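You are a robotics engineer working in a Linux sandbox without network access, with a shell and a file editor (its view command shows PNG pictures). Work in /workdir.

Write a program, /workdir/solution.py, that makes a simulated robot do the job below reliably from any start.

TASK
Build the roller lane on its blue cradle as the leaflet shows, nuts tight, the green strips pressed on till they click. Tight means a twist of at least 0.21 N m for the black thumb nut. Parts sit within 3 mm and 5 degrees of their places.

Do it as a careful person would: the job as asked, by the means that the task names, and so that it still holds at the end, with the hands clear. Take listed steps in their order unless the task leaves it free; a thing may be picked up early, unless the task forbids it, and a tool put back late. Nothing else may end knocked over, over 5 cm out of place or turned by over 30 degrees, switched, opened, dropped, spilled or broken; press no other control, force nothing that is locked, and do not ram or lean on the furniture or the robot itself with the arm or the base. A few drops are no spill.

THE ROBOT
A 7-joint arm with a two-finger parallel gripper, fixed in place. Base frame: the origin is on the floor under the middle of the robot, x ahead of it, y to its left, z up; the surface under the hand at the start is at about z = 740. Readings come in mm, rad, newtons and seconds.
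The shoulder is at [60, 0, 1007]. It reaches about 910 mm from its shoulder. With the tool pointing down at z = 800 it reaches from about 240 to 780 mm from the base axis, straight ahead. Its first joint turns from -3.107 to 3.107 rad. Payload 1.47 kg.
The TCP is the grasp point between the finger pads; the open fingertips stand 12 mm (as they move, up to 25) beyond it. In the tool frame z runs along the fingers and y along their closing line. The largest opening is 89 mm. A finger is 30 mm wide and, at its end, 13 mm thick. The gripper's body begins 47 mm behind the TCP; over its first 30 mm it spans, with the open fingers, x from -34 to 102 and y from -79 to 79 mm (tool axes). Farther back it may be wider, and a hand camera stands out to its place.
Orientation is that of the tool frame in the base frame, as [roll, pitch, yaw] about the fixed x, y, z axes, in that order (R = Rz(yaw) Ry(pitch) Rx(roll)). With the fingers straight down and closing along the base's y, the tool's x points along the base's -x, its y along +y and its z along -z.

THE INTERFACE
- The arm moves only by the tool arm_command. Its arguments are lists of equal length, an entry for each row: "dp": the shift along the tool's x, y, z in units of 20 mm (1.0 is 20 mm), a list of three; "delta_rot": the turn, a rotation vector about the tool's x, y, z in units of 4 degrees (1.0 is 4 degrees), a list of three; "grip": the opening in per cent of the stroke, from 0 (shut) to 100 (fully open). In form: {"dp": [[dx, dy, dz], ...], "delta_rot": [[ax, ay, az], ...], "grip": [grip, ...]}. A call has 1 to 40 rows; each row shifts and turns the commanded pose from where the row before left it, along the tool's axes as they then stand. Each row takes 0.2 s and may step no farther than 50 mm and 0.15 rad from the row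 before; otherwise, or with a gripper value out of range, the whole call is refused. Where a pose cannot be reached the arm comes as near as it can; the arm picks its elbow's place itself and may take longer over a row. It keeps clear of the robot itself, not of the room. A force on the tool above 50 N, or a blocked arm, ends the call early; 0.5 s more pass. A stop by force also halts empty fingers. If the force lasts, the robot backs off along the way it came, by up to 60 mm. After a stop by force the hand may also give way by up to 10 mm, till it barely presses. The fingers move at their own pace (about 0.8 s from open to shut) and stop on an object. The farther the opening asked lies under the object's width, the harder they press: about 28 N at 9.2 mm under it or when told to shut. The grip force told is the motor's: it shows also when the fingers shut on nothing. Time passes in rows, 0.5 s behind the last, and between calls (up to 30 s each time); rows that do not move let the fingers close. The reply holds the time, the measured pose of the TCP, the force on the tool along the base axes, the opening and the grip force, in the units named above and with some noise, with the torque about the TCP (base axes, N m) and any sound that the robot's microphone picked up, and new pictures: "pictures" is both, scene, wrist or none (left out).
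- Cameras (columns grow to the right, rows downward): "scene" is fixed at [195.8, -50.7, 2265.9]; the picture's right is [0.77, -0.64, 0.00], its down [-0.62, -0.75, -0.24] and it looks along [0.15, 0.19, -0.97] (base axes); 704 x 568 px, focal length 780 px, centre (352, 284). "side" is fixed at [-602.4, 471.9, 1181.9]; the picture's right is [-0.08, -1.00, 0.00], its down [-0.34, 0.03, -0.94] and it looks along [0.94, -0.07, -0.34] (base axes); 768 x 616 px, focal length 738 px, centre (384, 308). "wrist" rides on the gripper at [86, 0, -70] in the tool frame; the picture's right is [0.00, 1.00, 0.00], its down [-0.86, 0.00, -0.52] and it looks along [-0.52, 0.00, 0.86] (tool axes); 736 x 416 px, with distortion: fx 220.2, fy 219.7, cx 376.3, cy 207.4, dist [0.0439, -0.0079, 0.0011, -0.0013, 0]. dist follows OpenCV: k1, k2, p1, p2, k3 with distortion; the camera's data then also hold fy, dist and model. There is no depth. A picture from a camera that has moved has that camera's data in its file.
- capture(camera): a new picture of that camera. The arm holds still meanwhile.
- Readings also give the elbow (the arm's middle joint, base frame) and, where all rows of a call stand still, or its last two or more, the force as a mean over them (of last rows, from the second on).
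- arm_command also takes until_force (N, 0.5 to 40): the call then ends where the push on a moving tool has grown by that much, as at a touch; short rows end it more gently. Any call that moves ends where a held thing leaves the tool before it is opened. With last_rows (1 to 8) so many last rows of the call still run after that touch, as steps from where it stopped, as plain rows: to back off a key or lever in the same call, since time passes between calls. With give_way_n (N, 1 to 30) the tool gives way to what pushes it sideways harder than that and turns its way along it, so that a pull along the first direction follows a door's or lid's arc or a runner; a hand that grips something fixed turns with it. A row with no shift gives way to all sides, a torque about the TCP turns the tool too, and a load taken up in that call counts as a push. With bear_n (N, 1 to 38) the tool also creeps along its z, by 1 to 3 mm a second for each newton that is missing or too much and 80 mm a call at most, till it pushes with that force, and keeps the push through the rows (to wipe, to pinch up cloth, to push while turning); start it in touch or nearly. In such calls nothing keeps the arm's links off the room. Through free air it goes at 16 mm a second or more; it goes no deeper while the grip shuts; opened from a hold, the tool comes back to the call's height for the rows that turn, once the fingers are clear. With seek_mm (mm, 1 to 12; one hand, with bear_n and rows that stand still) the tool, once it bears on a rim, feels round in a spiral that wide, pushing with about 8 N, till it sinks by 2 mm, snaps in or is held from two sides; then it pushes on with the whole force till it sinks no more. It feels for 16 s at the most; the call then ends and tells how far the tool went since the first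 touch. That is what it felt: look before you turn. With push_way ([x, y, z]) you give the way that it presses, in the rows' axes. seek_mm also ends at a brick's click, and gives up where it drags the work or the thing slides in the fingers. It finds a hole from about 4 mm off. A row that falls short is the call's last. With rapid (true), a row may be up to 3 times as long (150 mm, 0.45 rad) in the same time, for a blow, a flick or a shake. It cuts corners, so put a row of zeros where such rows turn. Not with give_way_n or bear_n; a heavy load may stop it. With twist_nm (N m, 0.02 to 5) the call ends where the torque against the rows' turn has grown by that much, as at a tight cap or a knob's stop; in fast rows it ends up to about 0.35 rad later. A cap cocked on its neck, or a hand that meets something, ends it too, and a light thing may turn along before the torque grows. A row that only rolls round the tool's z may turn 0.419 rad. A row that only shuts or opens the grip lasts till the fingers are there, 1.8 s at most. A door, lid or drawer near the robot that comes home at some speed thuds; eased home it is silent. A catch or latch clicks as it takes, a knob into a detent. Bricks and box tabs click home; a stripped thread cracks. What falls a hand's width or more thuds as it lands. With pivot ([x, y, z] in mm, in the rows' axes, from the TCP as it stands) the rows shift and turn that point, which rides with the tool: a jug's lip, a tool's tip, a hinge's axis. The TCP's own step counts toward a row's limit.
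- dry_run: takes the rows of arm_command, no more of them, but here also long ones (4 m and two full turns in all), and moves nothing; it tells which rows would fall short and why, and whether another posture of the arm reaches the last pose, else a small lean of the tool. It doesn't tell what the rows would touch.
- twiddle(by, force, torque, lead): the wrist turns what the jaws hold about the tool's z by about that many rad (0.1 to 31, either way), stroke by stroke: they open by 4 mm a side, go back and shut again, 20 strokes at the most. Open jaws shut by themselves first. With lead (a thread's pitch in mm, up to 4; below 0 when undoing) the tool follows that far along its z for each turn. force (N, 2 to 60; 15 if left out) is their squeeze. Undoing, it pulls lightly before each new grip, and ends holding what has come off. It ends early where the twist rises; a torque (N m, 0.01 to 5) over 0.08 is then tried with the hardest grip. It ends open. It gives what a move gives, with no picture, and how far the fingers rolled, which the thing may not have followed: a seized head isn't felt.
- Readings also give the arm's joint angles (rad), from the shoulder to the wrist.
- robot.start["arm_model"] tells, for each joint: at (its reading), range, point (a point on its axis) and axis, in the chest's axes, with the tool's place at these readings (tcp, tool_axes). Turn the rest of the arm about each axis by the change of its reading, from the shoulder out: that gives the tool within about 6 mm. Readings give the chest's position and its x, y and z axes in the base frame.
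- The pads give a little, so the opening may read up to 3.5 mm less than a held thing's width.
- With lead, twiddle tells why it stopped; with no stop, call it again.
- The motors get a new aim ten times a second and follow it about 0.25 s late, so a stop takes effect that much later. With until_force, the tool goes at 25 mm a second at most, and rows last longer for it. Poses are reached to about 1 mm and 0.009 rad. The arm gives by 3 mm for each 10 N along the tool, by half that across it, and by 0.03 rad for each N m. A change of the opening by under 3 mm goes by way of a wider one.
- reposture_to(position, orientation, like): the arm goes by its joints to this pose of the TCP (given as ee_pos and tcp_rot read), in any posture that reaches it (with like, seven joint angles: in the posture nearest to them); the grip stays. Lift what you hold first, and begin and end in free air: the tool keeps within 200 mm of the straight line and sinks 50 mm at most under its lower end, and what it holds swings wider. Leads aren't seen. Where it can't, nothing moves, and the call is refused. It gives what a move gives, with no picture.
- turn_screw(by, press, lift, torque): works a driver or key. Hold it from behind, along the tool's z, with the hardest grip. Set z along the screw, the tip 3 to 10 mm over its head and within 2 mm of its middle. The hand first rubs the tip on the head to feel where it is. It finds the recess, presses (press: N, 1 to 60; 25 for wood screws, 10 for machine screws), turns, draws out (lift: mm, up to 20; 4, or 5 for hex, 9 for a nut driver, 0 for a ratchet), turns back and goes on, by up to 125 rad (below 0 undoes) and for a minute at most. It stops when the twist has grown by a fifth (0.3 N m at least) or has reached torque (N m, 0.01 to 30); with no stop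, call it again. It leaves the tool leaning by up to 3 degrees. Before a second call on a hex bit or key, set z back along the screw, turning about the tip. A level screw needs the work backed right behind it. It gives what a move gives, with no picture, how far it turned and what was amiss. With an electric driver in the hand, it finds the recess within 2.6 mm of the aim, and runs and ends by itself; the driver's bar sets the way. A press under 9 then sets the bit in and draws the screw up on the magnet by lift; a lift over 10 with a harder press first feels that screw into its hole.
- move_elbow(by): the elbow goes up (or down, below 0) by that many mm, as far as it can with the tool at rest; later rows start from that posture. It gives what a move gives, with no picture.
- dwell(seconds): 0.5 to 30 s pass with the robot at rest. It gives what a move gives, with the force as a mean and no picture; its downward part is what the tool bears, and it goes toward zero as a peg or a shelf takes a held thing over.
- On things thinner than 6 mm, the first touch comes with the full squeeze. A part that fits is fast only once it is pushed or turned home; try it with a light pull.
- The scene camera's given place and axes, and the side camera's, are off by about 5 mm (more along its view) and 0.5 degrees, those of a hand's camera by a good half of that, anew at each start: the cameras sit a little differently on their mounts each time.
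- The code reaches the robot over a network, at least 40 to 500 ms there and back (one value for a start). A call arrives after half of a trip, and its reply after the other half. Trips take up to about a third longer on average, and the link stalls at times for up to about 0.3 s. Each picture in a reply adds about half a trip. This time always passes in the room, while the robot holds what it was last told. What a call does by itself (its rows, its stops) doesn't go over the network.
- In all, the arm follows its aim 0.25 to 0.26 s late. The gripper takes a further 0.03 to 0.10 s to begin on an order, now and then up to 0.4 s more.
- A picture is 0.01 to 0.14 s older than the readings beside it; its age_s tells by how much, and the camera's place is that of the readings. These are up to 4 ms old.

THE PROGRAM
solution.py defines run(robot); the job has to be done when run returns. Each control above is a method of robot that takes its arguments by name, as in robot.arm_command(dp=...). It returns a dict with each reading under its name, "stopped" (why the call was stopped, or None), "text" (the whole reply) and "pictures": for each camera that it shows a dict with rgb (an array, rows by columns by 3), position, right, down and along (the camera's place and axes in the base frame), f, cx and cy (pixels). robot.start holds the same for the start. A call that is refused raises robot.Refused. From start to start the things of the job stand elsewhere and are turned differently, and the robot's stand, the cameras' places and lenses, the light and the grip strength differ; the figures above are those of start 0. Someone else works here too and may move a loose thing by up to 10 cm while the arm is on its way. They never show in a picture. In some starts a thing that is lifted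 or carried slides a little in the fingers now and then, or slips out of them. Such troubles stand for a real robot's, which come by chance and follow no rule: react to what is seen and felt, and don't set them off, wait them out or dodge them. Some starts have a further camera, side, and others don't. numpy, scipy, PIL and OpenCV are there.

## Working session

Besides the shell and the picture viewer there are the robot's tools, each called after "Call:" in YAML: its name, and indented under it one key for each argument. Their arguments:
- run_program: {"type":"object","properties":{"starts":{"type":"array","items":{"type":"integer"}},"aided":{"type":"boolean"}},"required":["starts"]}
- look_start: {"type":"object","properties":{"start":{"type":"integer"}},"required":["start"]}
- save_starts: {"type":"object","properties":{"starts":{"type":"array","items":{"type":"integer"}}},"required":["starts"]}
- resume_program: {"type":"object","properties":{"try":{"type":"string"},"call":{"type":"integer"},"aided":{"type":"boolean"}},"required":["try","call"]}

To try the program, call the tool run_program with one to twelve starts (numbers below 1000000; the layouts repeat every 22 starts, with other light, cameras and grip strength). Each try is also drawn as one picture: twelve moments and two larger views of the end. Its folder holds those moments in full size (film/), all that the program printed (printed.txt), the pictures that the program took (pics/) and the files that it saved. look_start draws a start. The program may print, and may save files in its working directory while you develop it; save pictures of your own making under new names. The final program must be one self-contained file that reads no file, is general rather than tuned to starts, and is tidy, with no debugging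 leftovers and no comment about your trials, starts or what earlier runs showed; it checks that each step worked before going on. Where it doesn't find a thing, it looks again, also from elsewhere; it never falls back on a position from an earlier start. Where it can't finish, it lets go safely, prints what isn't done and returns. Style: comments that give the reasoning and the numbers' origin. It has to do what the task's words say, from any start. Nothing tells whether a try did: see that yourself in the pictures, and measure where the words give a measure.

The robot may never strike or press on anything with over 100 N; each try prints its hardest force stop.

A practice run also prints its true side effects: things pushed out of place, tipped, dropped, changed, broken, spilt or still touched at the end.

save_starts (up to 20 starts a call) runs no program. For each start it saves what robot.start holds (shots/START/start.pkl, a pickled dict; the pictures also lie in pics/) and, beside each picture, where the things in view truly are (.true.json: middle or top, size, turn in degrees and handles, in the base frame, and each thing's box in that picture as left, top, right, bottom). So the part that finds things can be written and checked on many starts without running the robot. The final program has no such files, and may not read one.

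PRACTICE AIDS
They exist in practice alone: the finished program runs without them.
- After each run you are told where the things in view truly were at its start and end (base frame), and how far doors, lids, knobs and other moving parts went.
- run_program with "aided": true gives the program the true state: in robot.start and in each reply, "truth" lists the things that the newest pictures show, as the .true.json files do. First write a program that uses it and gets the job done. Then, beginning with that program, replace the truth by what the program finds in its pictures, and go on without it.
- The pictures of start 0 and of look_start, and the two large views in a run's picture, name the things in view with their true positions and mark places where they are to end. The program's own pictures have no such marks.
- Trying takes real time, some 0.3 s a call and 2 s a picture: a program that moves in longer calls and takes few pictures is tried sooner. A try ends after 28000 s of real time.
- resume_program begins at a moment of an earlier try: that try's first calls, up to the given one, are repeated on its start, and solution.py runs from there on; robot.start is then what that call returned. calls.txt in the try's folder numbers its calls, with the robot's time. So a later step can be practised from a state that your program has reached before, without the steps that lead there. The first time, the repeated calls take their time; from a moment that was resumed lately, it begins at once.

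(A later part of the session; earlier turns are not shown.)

View /workdir/tmp/m0.png

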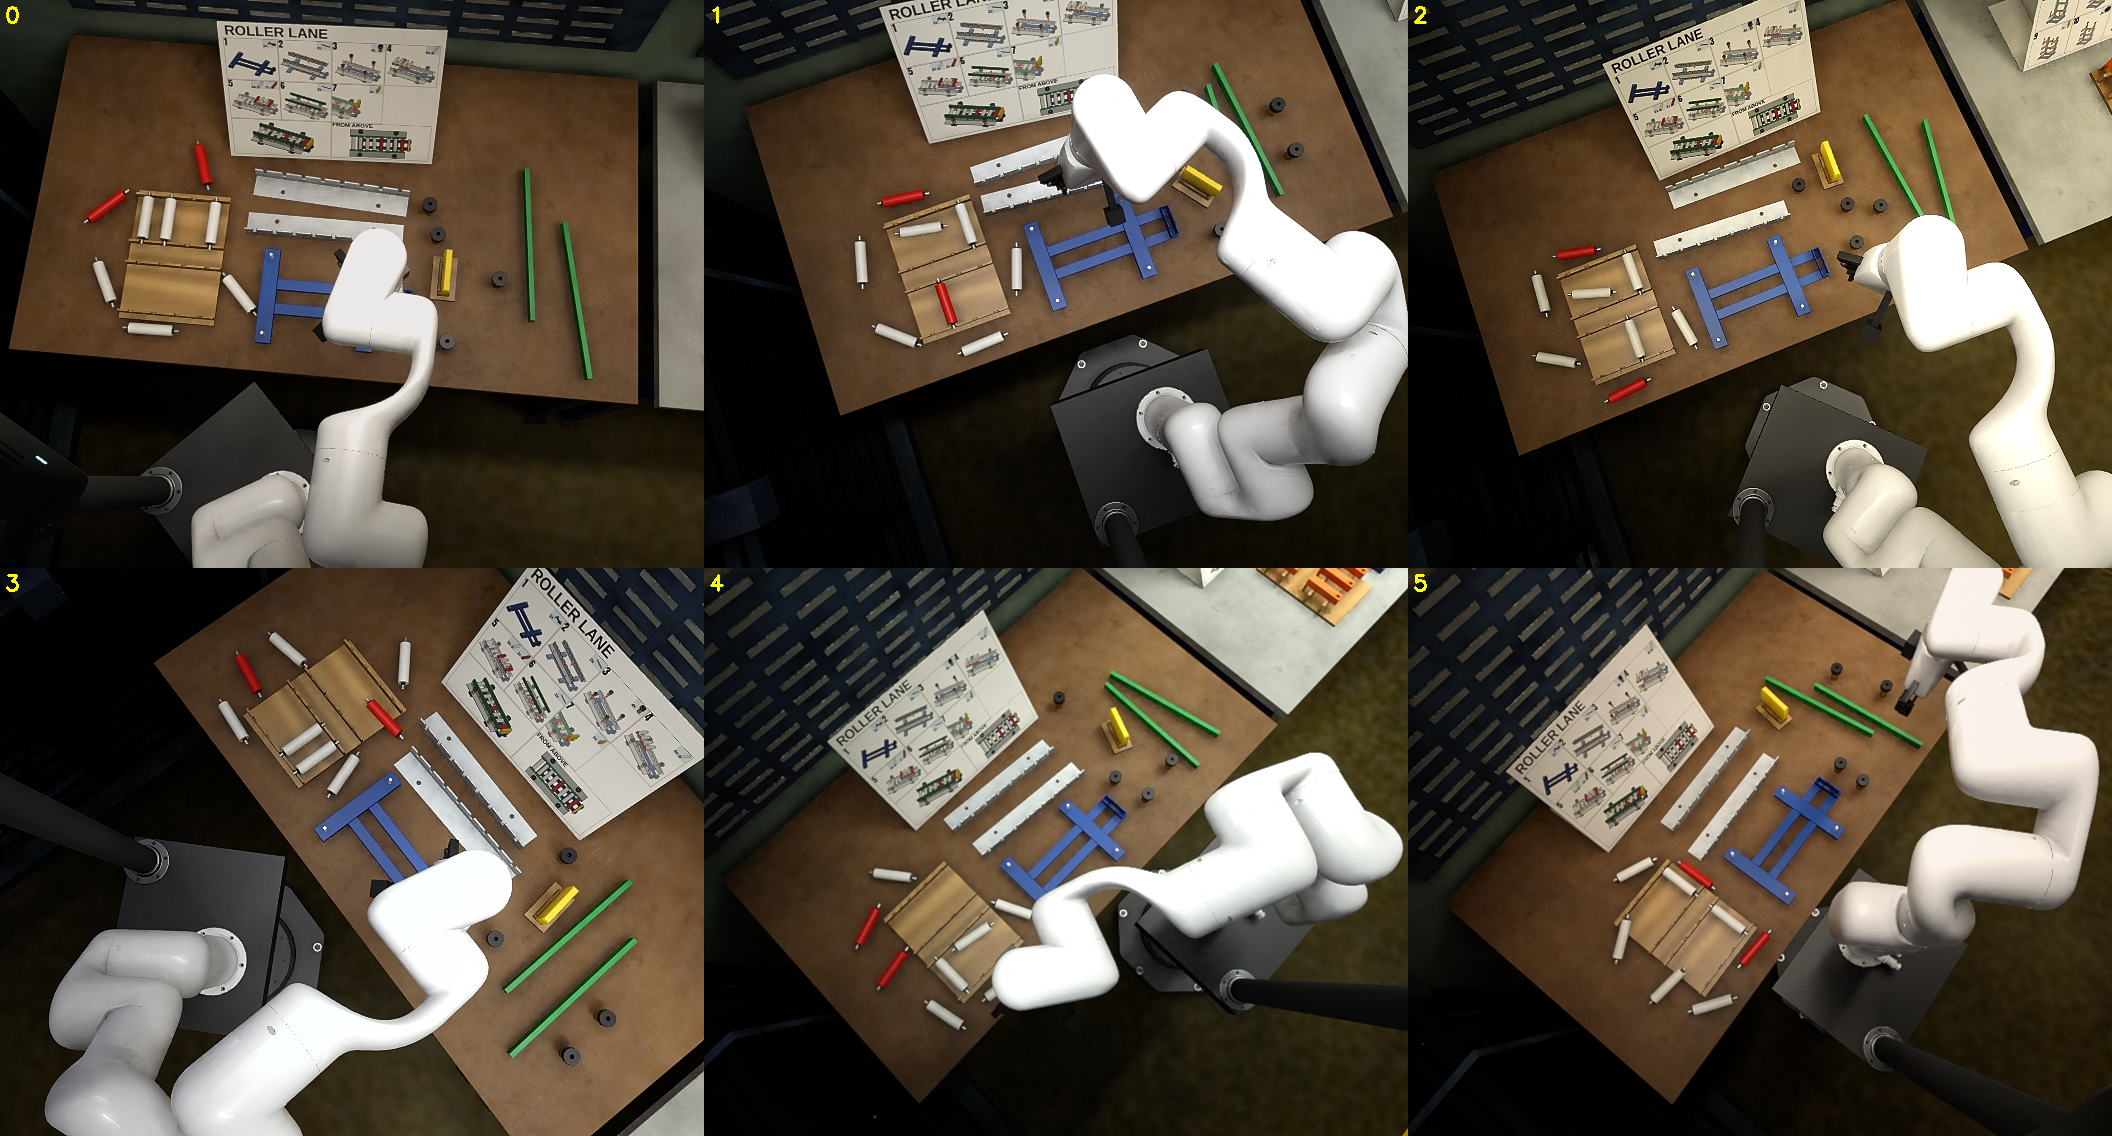

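View /workdir/tmp/m1.png

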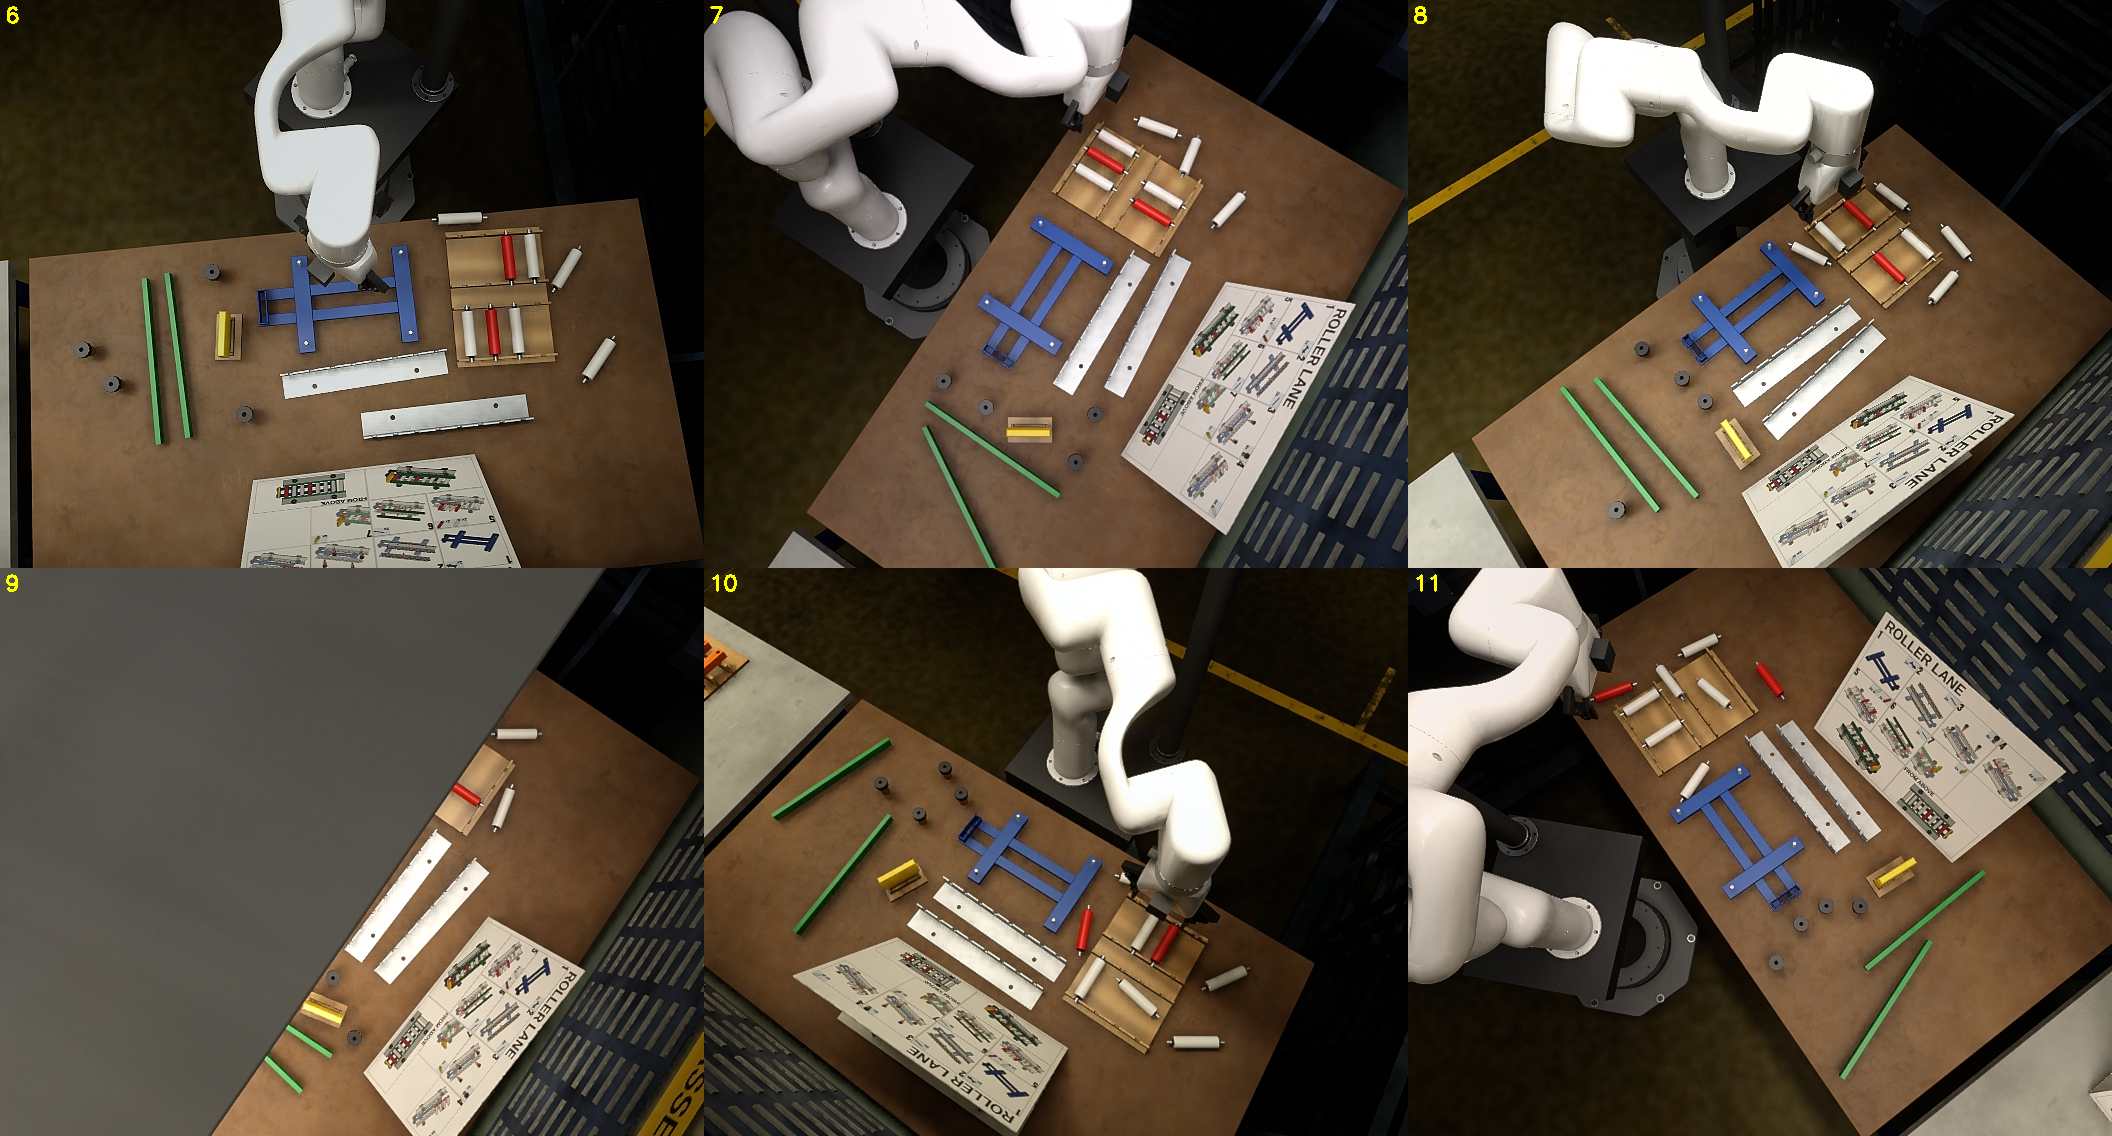

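View /workdir/tmp/m2.png

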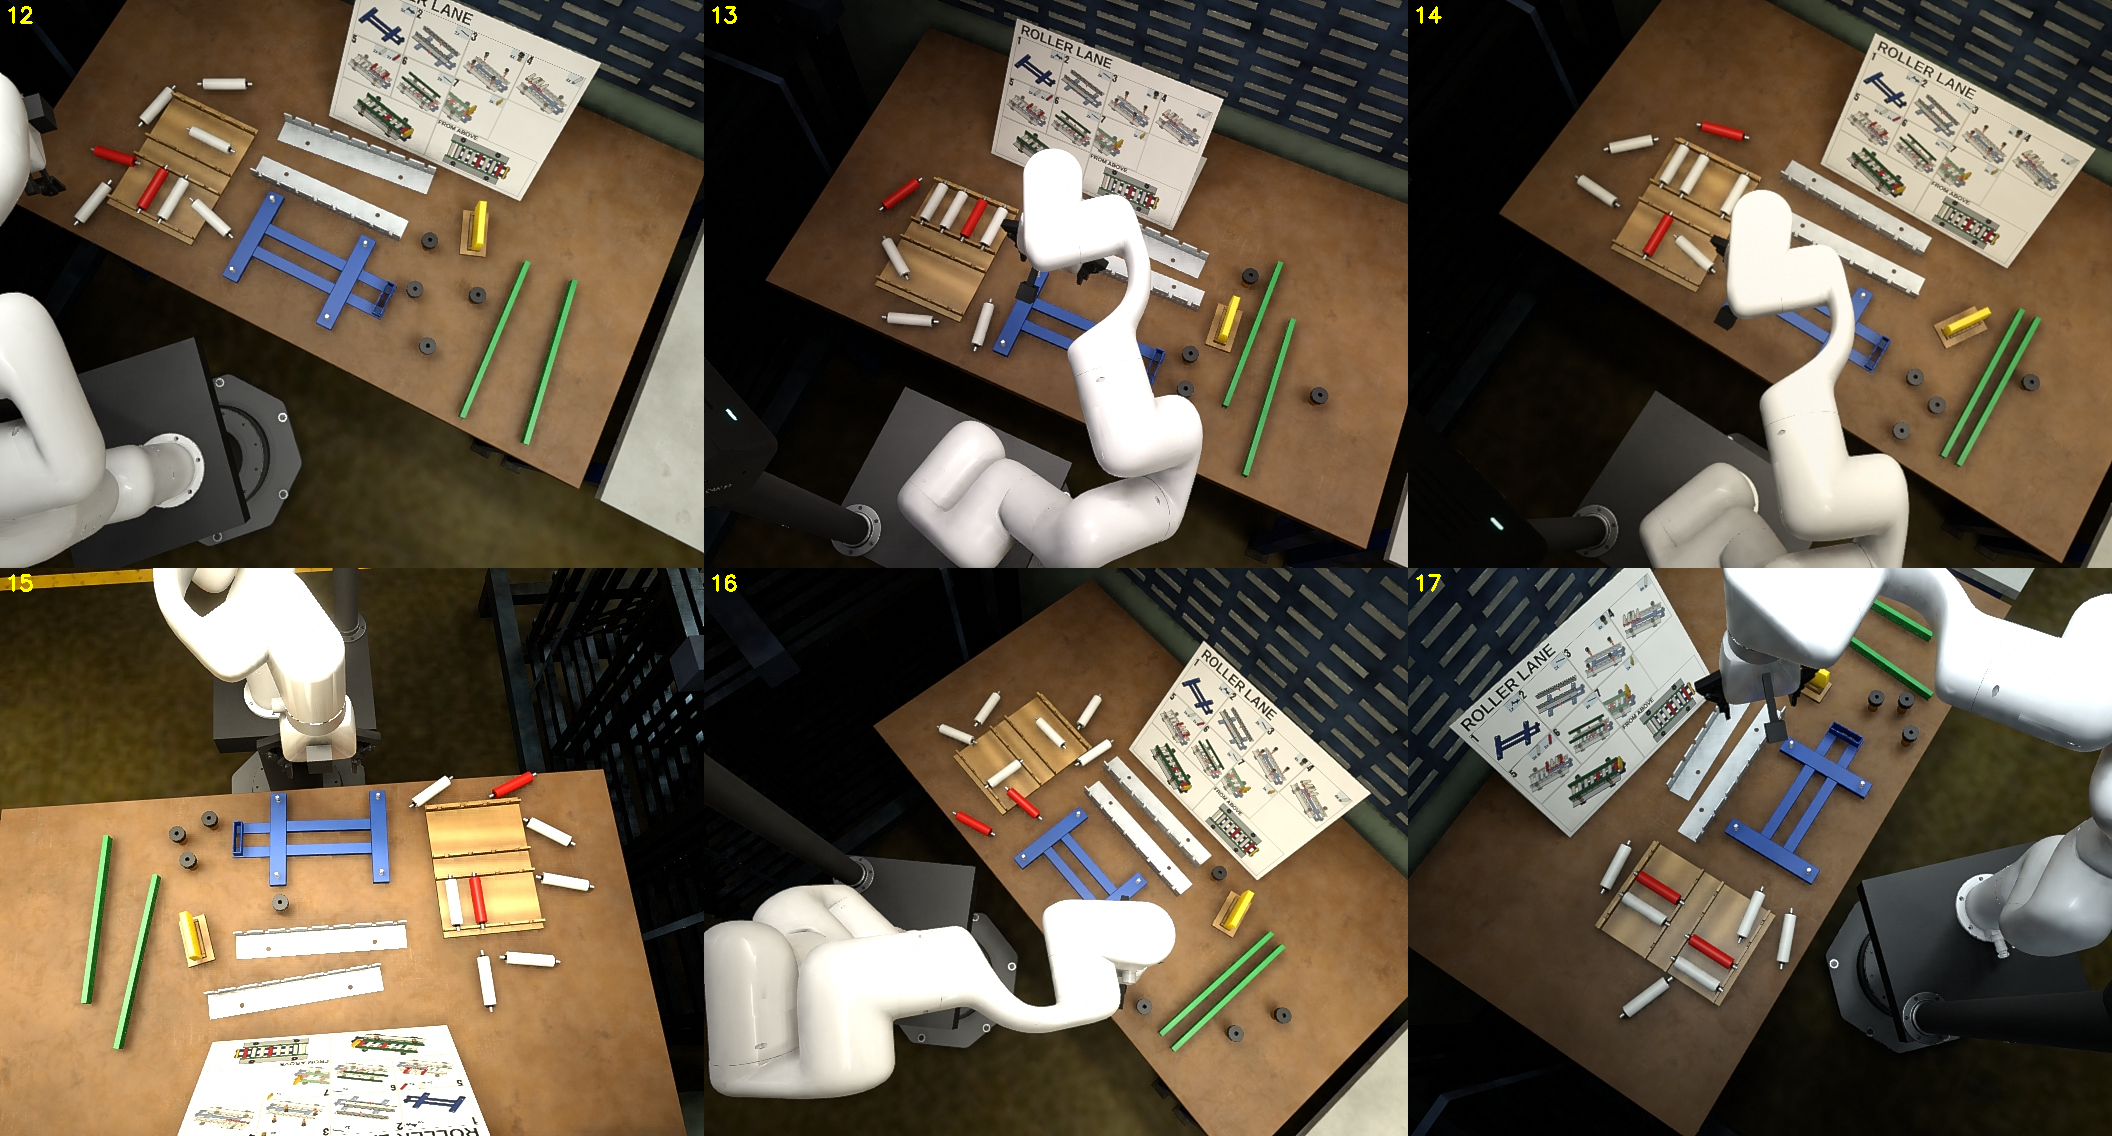

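View /workdir/tmp/m3.png

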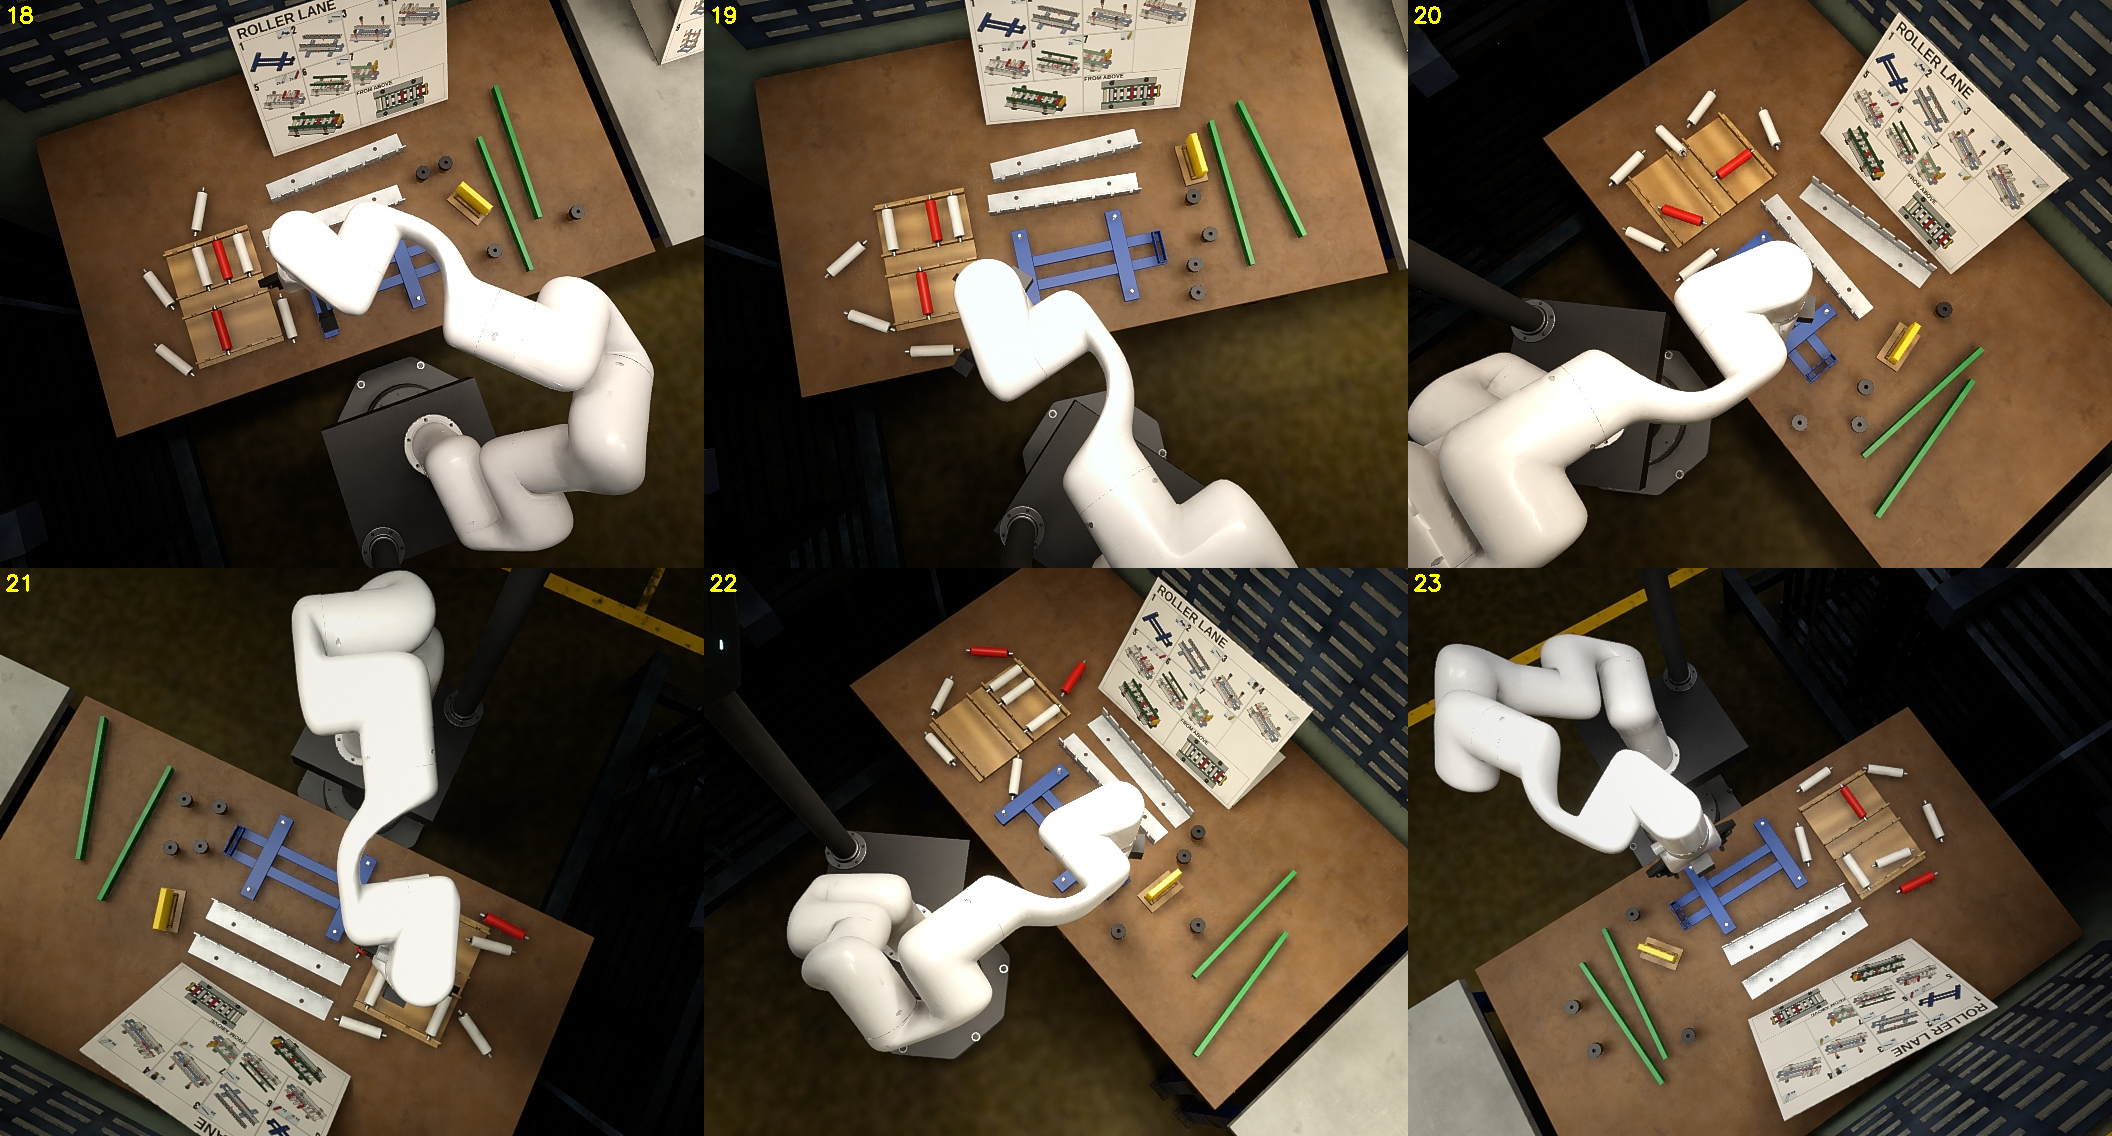

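```bash
cd /workdir && python3 -c "
import pickle,json,numpy as np
for i in range(24):
    s=pickle.load(open(f'shots/{i}/start.pkl','rb'))
    th={}
    for c in s['pictures']:
        for t in json.load(open(f'shots/{i}/pics/000_{c}.true.json'))['things']:
            th[(t['name'],tuple(t['centre']))]=t
    cr=[t for t in th.values() if 'cradle' in t['name']]
    print(i,s['ee_pos'],s['tcp_rot'],s['chest position'],list(s['pictures']),s['pictures']['scene']['position'],[ (c['centre'],c['yaw']) for c in cr], s['arm_model']['point'][0], len(th))
    w=s['pictures']['wrist'];print('    ',w['f'],w['cx'],w['cy'],w['rgb'].shape,w.get('dist'),s['pictures']['scene']['f'],s['pictures']['scene']['rgb'].shape,s['width'])
"
```

```text
0 [390.2, 139.9, 1055.7] [3.141, 0.0, 3.141] [0.1, 0.1, 1006.9] ['scene', 'wrist', 'side'] [ 195.8  -50.7 2265.9] [([387.0, 235.0, 757.0], -45.0)] [60.0, 0.0, 0.0] 16
     220.2 376.3 207.4 (416, 736, 3) [ 0.0439 -0.0079  0.0011 -0.0013  0.    ] 780.3 (568, 704, 3) 89.1
1 [518.5, 19.1, 1025.3] [-3.14, 0.0, 3.142] [-0.1, -0.1, 1006.9] ['scene', 'wrist', 'side'] [ 280.1  166.3 1912.4] [([440.0, -7.0, 757.0], -90.0)] [60.0, 0.0, 0.0] 16
     220.2 376.3 207.4 (416, 736, 3) [ 0.0439 -0.0079  0.0011 -0.0013  0.    ] 562.5 (568, 704, 3) 88.7
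2 [386.3, 142.6, 1068.4] [-3.141, 0.001, -3.142] [0.1, -0.1, 1007.0] ['scene', 'wrist', 'side'] [ 187.4  262.3 1914.4] [([352.0, 341.0, 757.0], -45.0)] [60.0, 0.0, 0.0] 16
     220.2 376.3 207.4 (416, 736, 3) [ 0.0439 -0.0079  0.0011 -0.0013  0.    ] 520.9 (568, 704, 3) 89.0
3 [439.2, 141.4, 997.3] [3.141, 0.0, 3.141] [0.1, 0.0, 1006.9] ['scene', 'wrist', 'side'] [ 324.7   53.6 1898.7] [([387.0, 235.0, 757.0], -45.0)] [60.0, 0.0, 0.0] 16
     220.2 376.3 207.4 (416, 736, 3) [ 0.0439 -0.0079  0.0011 -0.0013  0.    ] 598.5 (568, 704, 3) 88.8
4 [244.4, 459.7, 1000.4] [-3.141, 0.0, -3.141] [0.1, 0.2, 1007.1] ['scene', 'wrist', 'side'] [ 219.5  421.2 1886.5] [([390.0, 193.0, 757.0], -90.0)] [60.0, 0.0, 0.0] 16
     220.2 376.3 207.4 (416, 736, 3) [ 0.0439 -0.0079  0.0011 -0.0013  0.    ] 490.3 (568, 704, 3) 88.9
5 [279.4, -403.9, 1023.3] [-3.141, 0.0, -3.142] [0.2, 0.0, 1006.8] ['scene', 'wrist', 'side'] [ 189.8  228.8 1822.6] [([340.0, -107.0, 757.0], -90.0)] [60.0, 0.0, 0.0] 16
     220.2 376.3 207.4 (416, 736, 3) [ 0.0439 -0.0079  0.0011 -0.0013  0.    ] 466.4 (568, 704, 3) 88.7
6 [359.8, 304.0, 999.5] [3.141, 0.0, 3.141] [0.1, 0.1, 1007.0] ['scene', 'wrist', 'side'] [ 504.4  444.1 1941.2] [([387.0, 306.0, 757.0], -45.0)] [60.0, 0.0, 0.0] 16
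     220.2 376.3 207.4 (416, 736, 3) [ 0.0439 -0.0079  0.0011 -0.0013  0.    ] 617.3 (568, 704, 3) 88.7
7 [352.8, 359.0, 988.8] [-3.142, 0.0, -3.142] [-0.0, 0.2, 1006.9] ['scene', 'wrist', 'side'] [ 551.5  -74.  1892.8] [([440.0, 43.0, 757.0], -90.0)] [60.0, 0.0, 0.0] 16
     220.2 376.3 207.4 (416, 736, 3) [ 0.0439 -0.0079  0.0011 -0.0013  0.    ] 553.4 (568, 704, 3) 88.7
8 [409.4, 27.4, 1028.1] [3.141, 0.0, 3.141] [-0.1, -0.1, 1007.0] ['scene', 'wrist', 'side'] [ 737.6 -392.7 1834.8] [([390.0, -157.0, 757.0], -90.0)] [60.0, 0.0, 0.0] 16
     220.2 376.3 207.4 (416, 736, 3) [ 0.0439 -0.0079  0.0011 -0.0013  0.    ] 523.7 (568, 704, 3) 88.9
9 [400.9, 207.5, 1047.1] [-3.142, 0.0, -3.142] [-0.1, 0.0, 1007.0] ['scene', 'wrist', 'side'] [ 460.1  372.5 2243.5] [([352.0, 341.0, 757.0], -45.0)] [60.0, 0.0, 0.0] 16
     220.2 376.3 207.4 (416, 736, 3) [ 0.0439 -0.0079  0.0011 -0.0013  0.    ] 700.7 (568, 704, 3) 88.7
10 [345.8, 353.1, 986.7] [-3.142, 0.0, -3.142] [0.0, -0.0, 1007.0] ['scene', 'wrist', 'side'] [ 684.2  364.  1872.7] [([340.0, 43.0, 757.0], -90.0)] [60.0, 0.0, 0.0] 16
     220.2 376.3 207.4 (416, 736, 3) [ 0.0439 -0.0079  0.0011 -0.0013  0.    ] 544.8 (568, 704, 3) 88.8
11 [116.6, 383.1, 1057.9] [3.141, 0.0, 3.141] [-0.1, 0.0, 1006.9] ['scene', 'wrist', 'side'] [ 470.1  -24.9 1868.1] [([387.0, 235.0, 757.0], -45.0)] [60.0, 0.0, 0.0] 16
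     220.2 376.3 207.4 (416, 736, 3) [ 0.0439 -0.0079  0.0011 -0.0013  0.    ] 537.9 (568, 704, 3) 88.9
12 [93.9, 462.2, 1066.9] [3.141, 0.0, -3.142] [0.1, -0.0, 1007.1] ['scene', 'wrist', 'side'] [ 391.   -23.3 1865.5] [([422.0, 271.0, 757.0], -45.0)] [60.0, 0.0, 0.0] 16
     220.2 376.3 207.4 (416, 736, 3) [ 0.0439 -0.0079  0.0011 -0.0013  0.    ] 601.6 (568, 704, 3) 88.6
13 [384.5, 3.7, 1064.7] [-3.141, 0.0, 3.14] [-0.1, 0.0, 1006.8] ['scene', 'wrist', 'side'] [ -67.3 -215.5 2191.1] [([390.0, -57.0, 757.0], -90.0)] [60.0, 0.0, 0.0] 16
     220.2 376.3 207.4 (416, 736, 3) [ 0.0439 -0.0079  0.0011 -0.0013  0.    ] 780.3 (568, 704, 3) 88.8
14 [373.7, 116.5, 1043.2] [-3.141, 0.0, 3.142] [-0.0, -0.0, 1007.0] ['scene', 'wrist', 'side'] [  89.   -54.5 2190.4] [([440.0, 43.0, 757.0], -90.0)] [60.0, 0.0, 0.0] 16
     220.2 376.3 207.4 (416, 736, 3) [ 0.0439 -0.0079  0.0011 -0.0013  0.    ] 780.3 (568, 704, 3) 88.9
15 [395.5, 100.7, 1055.7] [-3.141, 0.0, 3.141] [-0.0, -0.1, 1006.8] ['scene', 'wrist', 'side'] [ 793.9  114.3 1846.9] [([401.0, 63.0, 757.0], -92.0)] [60.0, 0.0, 0.0] 16
     220.2 376.3 207.4 (416, 736, 3) [ 0.0439 -0.0079  0.0011 -0.0013  0.    ] 584.7 (568, 704, 3) 88.8
16 [462.0, 27.2, 984.5] [-3.141, 0.0, -3.141] [-0.1, -0.1, 1006.8] ['scene', 'wrist', 'side'] [ 367.2  -72.9 1855.6] [([422.0, 200.0, 757.0], -45.0)] [60.0, 0.0, 0.0] 16
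     220.2 376.3 207.4 (416, 736, 3) [ 0.0439 -0.0079  0.0011 -0.0013  0.    ] 515.0 (568, 704, 3) 89.0
17 [392.0, 362.8, 1071.4] [-3.142, 0.0, -3.141] [-0.2, 0.0, 1007.0] ['scene', 'wrist', 'side'] [ -33.8  465.9 1845.5] [([351.0, 271.0, 757.0], -45.0)] [60.0, 0.0, 0.0] 16
     220.2 376.3 207.4 (416, 736, 3) [ 0.0439 -0.0079  0.0011 -0.0013  0.    ] 601.2 (568, 704, 3) 88.8
18 [446.9, 121.6, 993.0] [-3.141, 0.0, -3.141] [-0.1, 0.1, 1007.1] ['scene', 'wrist', 'side'] [ 293.7  104.6 1900.7] [([440.0, -7.0, 757.0], -90.0)] [60.0, 0.0, 0.0] 16
     220.2 376.3 207.4 (416, 736, 3) [ 0.0439 -0.0079  0.0011 -0.0013  0.    ] 532.3 (568, 704, 3) 88.8
19 [231.9, 399.2, 1025.9] [-3.141, 0.0, 3.141] [-0.0, 0.1, 1007.1] ['scene', 'wrist', 'side'] [ 206.5  298.3 1905.8] [([422.0, 341.0, 757.0], -45.0)] [60.0, 0.0, 0.0] 16
     220.2 376.3 207.4 (416, 736, 3) [ 0.0439 -0.0079  0.0011 -0.0013  0.    ] 561.7 (568, 704, 3) 88.9
20 [379.7, 174.2, 998.0] [3.141, 0.0, -3.141] [-0.0, 0.1, 1007.1] ['scene', 'wrist', 'side'] [ 372.6    3.1 1862.6] [([387.0, 235.0, 757.0], -45.0)] [60.0, 0.0, 0.0] 16
     220.2 376.3 207.4 (416, 736, 3) [ 0.0439 -0.0079  0.0011 -0.0013  0.    ] 549.9 (568, 704, 3) 88.9
21 [466.9, 259.3, 1010.5] [3.141, 0.0, 3.142] [-0.1, -0.2, 1006.9] ['scene', 'wrist', 'side'] [ 467.   166.7 1945.1] [([390.0, -7.0, 757.0], -90.0)] [60.0, 0.0, 0.0] 16
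     220.2 376.3 207.4 (416, 736, 3) [ 0.0439 -0.0079  0.0011 -0.0013  0.    ] 563.4 (568, 704, 3) 88.9
22 [451.1, 104.1, 1004.3] [-3.141, 0.0, 3.14] [-0.0, -0.1, 1006.9] ['scene', 'wrist', 'side'] [ 393.5 -285.2 2204.4] [([387.0, 235.0, 757.0], -45.0)] [60.0, 0.0, 0.0] 16
     220.2 376.3 207.4 (416, 736, 3) [ 0.0439 -0.0079  0.0011 -0.0013  0.    ] 710.8 (568, 704, 3) 88.8
23 [410.6, -51.5, 1027.4] [-3.14, 0.002, 3.142] [-0.0, -0.1, 1007.0] ['scene', 'wrist', 'side'] [ 637.9  -62.4 1918.9] [([440.0, -7.0, 757.0], -90.0)] [60.0, 0.0, 0.0] 16
     220.2 376.3 207.4 (416, 736, 3) [ 0.0439 -0.0079  0.0011 -0.0013  0.    ] 498.8 (568, 704, 3) 88.9
```

```bash
cd /workdir && cat > lay.py <<'E'
import pickle,json,numpy as np
def truth(i):
    th={}
    for c in ['scene','wrist','side']:
        try: L=json.load(open(f'shots/{i}/pics/000_{c}.true.json'))['things']
        except FileNotFoundError: continue
        for t in L: th[(t['name'],tuple(t['centre']))]=t
    return list(th.values())
if __name__=='__main__':
  for i in range(22):
    th=truth(i)
    cr=[t for t in th if 'cradle' in t['name']][0]
    a=np.radians(cr['yaw']);R=np.array([[np.cos(a),np.sin(a)],[-np.sin(a),np.cos(a)]])
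    print(i,'base',R@(-np.array(cr['centre'][:2])).round())
    s=''
    for t in sorted(th,key=lambda t:t['name']):
        p=R@(np.array(t['centre'][:2])-cr['centre'][:2])
        if 'cradle' in t['name']: continue
        s+=f" {t['name'].split()[0][:3]}({p[0]:.0f},{p[1]:.0f},{t['centre'][2]-740:.0f},{(t['yaw']-cr['yaw']+180)%360-180:.0f})"
    print(s)
E
python3 lay.py; python3 -c "
import cv2
im=cv2.imread('shots/0/pics/000_scene.png')[15:170,210:455]
a=cv2.resize(im,None,fx=6,fy=6,interpolation=cv2.INTER_CUBIC)
cv2.imwrite('tmp/a.png',a)"
```

```text
0 base [-107.48023074 -439.8204179 ]
 bla(191,148,22,171) bla(221,-66,22,84) gre(474,46,11,-80) gre(377,153,11,94) red(-488,158,11,45) red(-303,265,11,110) slo(-37,151,17,0) slo(-32,226,17,176) whi(-466,-1,11,118) whi(-360,-88,11,-179) whi(-263,137,22,90) whi(-355,137,22,90) whi(-194,-1,11,-46) whi(-402,137,22,90) yel(211,68,42,-1)
1 base [  -7. -440.]
 bla(230,-55,22,-32) bla(440,50,22,-95) gre(316,92,11,86) gre(372,132,11,95) red(-355,-7,22,90) red(-371,237,11,-7) slo(-58,153,17,-5) slo(-57,231,17,-1) whi(-312,-110,11,3) whi(-474,-34,11,-41) whi(-263,137,22,90) whi(-355,158,20,-10) whi(-195,13,11,-109) whi(-497,137,11,-104) yel(224,52,42,37)
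2 base [  -7.77817459 -490.02499936]
 bla(231,8,22,107) bla(246,98,22,-73) gre(475,66,11,80) gre(390,129,11,94) red(-365,-106,11,-175) red(-371,231,11,168) slo(-40,158,17,-4) slo(35,268,17,179) whi(-310,-7,22,90) whi(-489,16,11,148) whi(-264,136,22,90) whi(-199,-24,11,-81) whi(-365,126,20,-18) whi(-477,171,11,-93) yel(246,202,42,-3)
3 base [-107.48023074 -439.8204179 ]
 bla(462,22,22,149) bla(184,255,22,76) gre(301,164,11,-87) gre(392,98,11,94) red(-491,-9,11,171) red(-247,151,20,4) slo(-5,138,17,-178) slo(-40,223,17,0) whi(-310,-7,22,90) whi(-428,-93,11,175) whi(-206,16,11,-71) whi(-318,257,11,139) whi(-263,-7,22,90) whi(-486,86,11,10) yel(240,173,42,8)
4 base [ 193. -390.]
 bla(215,-40,22,7) bla(193,46,22,14) gre(437,97,11,101) gre(370,82,11,89) red(-485,100,11,11) red(-463,213,11,-160) slo(-2,148,17,-5) slo(-9,244,17,-4) whi(-310,20,20,168) whi(-401,-7,22,90) whi(-339,-103,11,-7) whi(-344,261,11,-53) whi(-202,-2,11,-65) whi(-472,-58,11,-78) yel(290,126,42,-24)
5 base [-107. -340.]
 bla(423,171,22,58) bla(204,8,22,-5) gre(318,152,11,-84) gre(372,35,11,93) red(-278,-94,11,-4) red(-226,119,11,91) slo(-31,158,17,2) slo(-14,261,17,2) whi(-429,-93,11,143) whi(-456,10,16,-8) whi(-263,137,22,90) whi(-302,243,11,-24) whi(-263,-7,22,90) whi(-442,158,17,-156) yel(234,234,42,-10)
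6 base [ -57.27564928 -490.02499936]
 bla(188,199,22,116) bla(484,49,22,-11) gre(312,73,11,94) gre(361,78,11,92) red(-348,-48,22,88) red(-296,94,22,88) slo(-44,148,17,3) slo(-187,243,17,-179) whi(-265,-141,11,177) whi(-395,-47,22,88) whi(-251,93,22,88) whi(-343,95,22,88) whi(-463,-16,11,51) whi(-496,166,11,48) yel(214,49,42,-6)
7 base [  43. -440.]
 bla(229,242,22,174) bla(241,-61,22,112) gre(300,91,11,89) gre(415,95,11,61) red(-332,-39,22,90) red(-287,106,22,90) slo(-33,142,17,1) slo(-84,223,17,5) whi(-286,-38,22,90) whi(-378,-39,22,90) whi(-385,240,11,170) whi(-333,105,22,90) whi(-463,15,11,102) whi(-442,110,16,-171) yel(230,134,42,33)
8 base [-157. -390.]
 bla(194,109,22,-168) bla(228,-64,22,65) gre(328,78,11,94) gre(395,49,11,93) red(-355,-7,22,90) red(-309,137,22,90) slo(-24,149,17,-3) slo(-31,229,17,2) whi(-200,-10,11,-70) whi(-457,5,11,95) whi(-480,190,11,-100) whi(-372,247,11,7) whi(-263,-7,22,90) whi(-401,137,22,90) yel(195,210,42,-4)
9 base [  -7.77817459 -490.02499936]
 bla(245,243,22,70) bla(257,-70,22,-68) gre(310,67,11,92) gre(378,59,11,82) red(-356,-6,22,90) red(-310,137,22,90) slo(-48,153,17,-3) slo(-45,242,17,-7) whi(-310,-7,22,90) whi(-485,163,11,-55) whi(-214,47,11,90) whi(-334,231,11,-167) whi(-291,-101,11,-2) whi(-501,102,11,-179) yel(238,159,42,13)
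10 base [  43. -340.]
 bla(276,-88,22,-108) bla(374,27,22,129) gre(495,69,11,75) gre(308,234,11,-88) red(-355,-7,22,90) red(-200,56,11,-68) slo(-46,154,17,-1) slo(-37,229,17,0) whi(-309,-7,22,90) whi(-362,117,20,-10) whi(-263,137,22,90) whi(-244,-99,11,14) whi(-494,-16,11,-124) whi(-499,127,11,-147) yel(187,181,42,-24)
11 base [-107.48023074 -439.8204179 ]
 bla(205,-8,22,-110) bla(245,109,22,-180) gre(344,206,11,93) gre(434,35,11,-71) red(-284,264,11,-1) red(-467,-42,11,77) slo(-36,159,17,1) slo(-18,228,17,1) whi(-310,-7,22,90) whi(-402,-7,22,90) whi(-326,139,20,12) whi(-407,74,20,-180) whi(-180,-11,11,113) whi(-451,182,11,83) yel(232,205,42,-4)
12 base [-106.77312396 -490.02499936]
 bla(170,135,22,96) bla(251,-46,22,126) gre(465,36,11,-84) gre(358,28,11,91) red(-355,-7,22,90) red(-459,21,16,7) slo(-43,138,17,1) slo(-38,239,17,-175) whi(-308,-7,22,90) whi(-449,-81,11,-97) whi(-444,154,11,-100) whi(-307,134,20,-1) whi(-226,-6,18,-15) whi(-346,258,11,27) yel(241,199,42,20)
13 base [ -57. -390.]
 bla(210,-24,22,88) bla(195,43,22,-102) gre(291,144,11,90) gre(358,39,11,92) red(-477,131,11,67) red(-309,137,22,90) slo(17,165,17,1) slo(-6,238,17,178) whi(-412,-5,20,145) whi(-326,-106,11,19) whi(-263,137,22,90) whi(-355,137,22,90) whi(-192,-57,11,100) whi(-401,137,22,90) yel(236,132,42,3)
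14 base [  43. -440.]
 bla(279,-31,22,92) bla(405,96,22,-129) gre(334,59,11,90) gre(366,60,11,90) red(-335,-25,22,94) red(-352,233,11,16) slo(-10,146,17,4) slo(-41,236,17,1) whi(-255,-19,20,-11) whi(-494,110,11,45) whi(-253,125,22,94) whi(-345,118,22,94) whi(-493,-10,11,-3) whi(-391,115,22,94) yel(251,130,42,-33)
15 base [  76.95632028 -398.55705334]
 bla(193,-36,22,75) bla(231,47,22,6) gre(322,225,11,81) gre(405,143,11,88) red(-415,-98,11,25) red(-316,142,22,93) slo(-18,205,17,2) slo(32,296,17,7) whi(-247,-89,11,34) whi(-474,5,11,148) whi(-270,145,22,93) whi(-318,291,11,93) whi(-490,110,11,-13) whi(-403,255,11,-7) yel(216,196,42,15)
16 base [-156.97770542 -439.8204179 ]
 bla(415,16,22,-100) bla(163,222,22,-14) gre(326,63,11,90) gre(362,62,11,90) red(-240,2,18,-170) red(-274,-115,11,-159) slo(-16,152,17,-1) slo(-37,229,17,0) whi(-322,13,22,90) whi(-479,-11,15,24) whi(-327,276,11,-70) whi(-235,214,11,86) whi(-490,90,11,110) whi(-338,164,20,-179) yel(245,191,42,17)
17 base [ -56.56854249 -439.8204179 ]
 bla(232,-14,22,79) bla(238,305,22,-80) gre(330,55,11,83) gre(441,120,11,-93) red(-355,-7,22,90) red(-308,137,22,90) slo(-37,151,17,0) slo(24,221,17,-177) whi(-481,48,11,-21) whi(-400,-7,22,90) whi(-262,-108,11,-159) whi(-355,137,22,90) whi(-260,-31,20,-171) whi(-317,231,11,8) yel(206,127,42,-1)
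18 base [  -7. -440.]
 bla(219,181,22,8) bla(165,176,22,-156) gre(318,60,11,90) gre(387,163,11,-93) red(-355,-7,22,90) red(-309,137,22,90) slo(-51,155,17,1) slo(-10,261,17,3) whi(-217,-27,11,-92) whi(-328,260,11,-116) whi(-263,137,22,90) whi(-355,137,22,90) whi(-472,-33,11,-56) whi(-460,123,11,109) yel(245,83,42,29)
19 base [ -57.27564928 -539.52247405]
 bla(190,-110,22,-118) bla(243,1,22,119) gre(317,85,11,91) gre(412,118,11,-79) red(-351,6,22,90) red(-305,149,22,90) slo(-28,156,17,-3) slo(-7,238,17,2) whi(-473,-26,11,149) whi(-358,-112,11,170) whi(-259,150,22,90) whi(-499,112,11,31) whi(-189,-53,11,-85) whi(-397,149,22,90) yel(252,165,42,3)
20 base [-107.48023074 -439.8204179 ]
 bla(207,261,22,110) bla(267,-18,22,-23) gre(316,112,11,91) gre(380,59,11,-78) red(-286,-21,20,31) red(-310,137,22,90) slo(-45,146,17,-1) slo(-16,258,17,-169) whi(-295,-112,11,24) whi(-443,66,17,-178) whi(-467,169,11,109) whi(-333,255,11,161) whi(-182,-60,11,91) whi(-453,-46,11,100) yel(206,150,42,15)
21 base [  -7. -390.]
 bla(198,-49,22,-180) bla(248,73,22,-94) gre(340,75,11,91) gre(476,30,11,110) red(-452,-86,11,178) red(-209,52,11,81) slo(-37,151,17,0) slo(-37,229,17,0) whi(-485,140,11,-30) whi(-441,-36,18,11) whi(-263,137,22,90) whi(-269,230,11,8) whi(-232,-84,11,-145) whi(-401,137,22,90) yel(196,191,42,17)
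```

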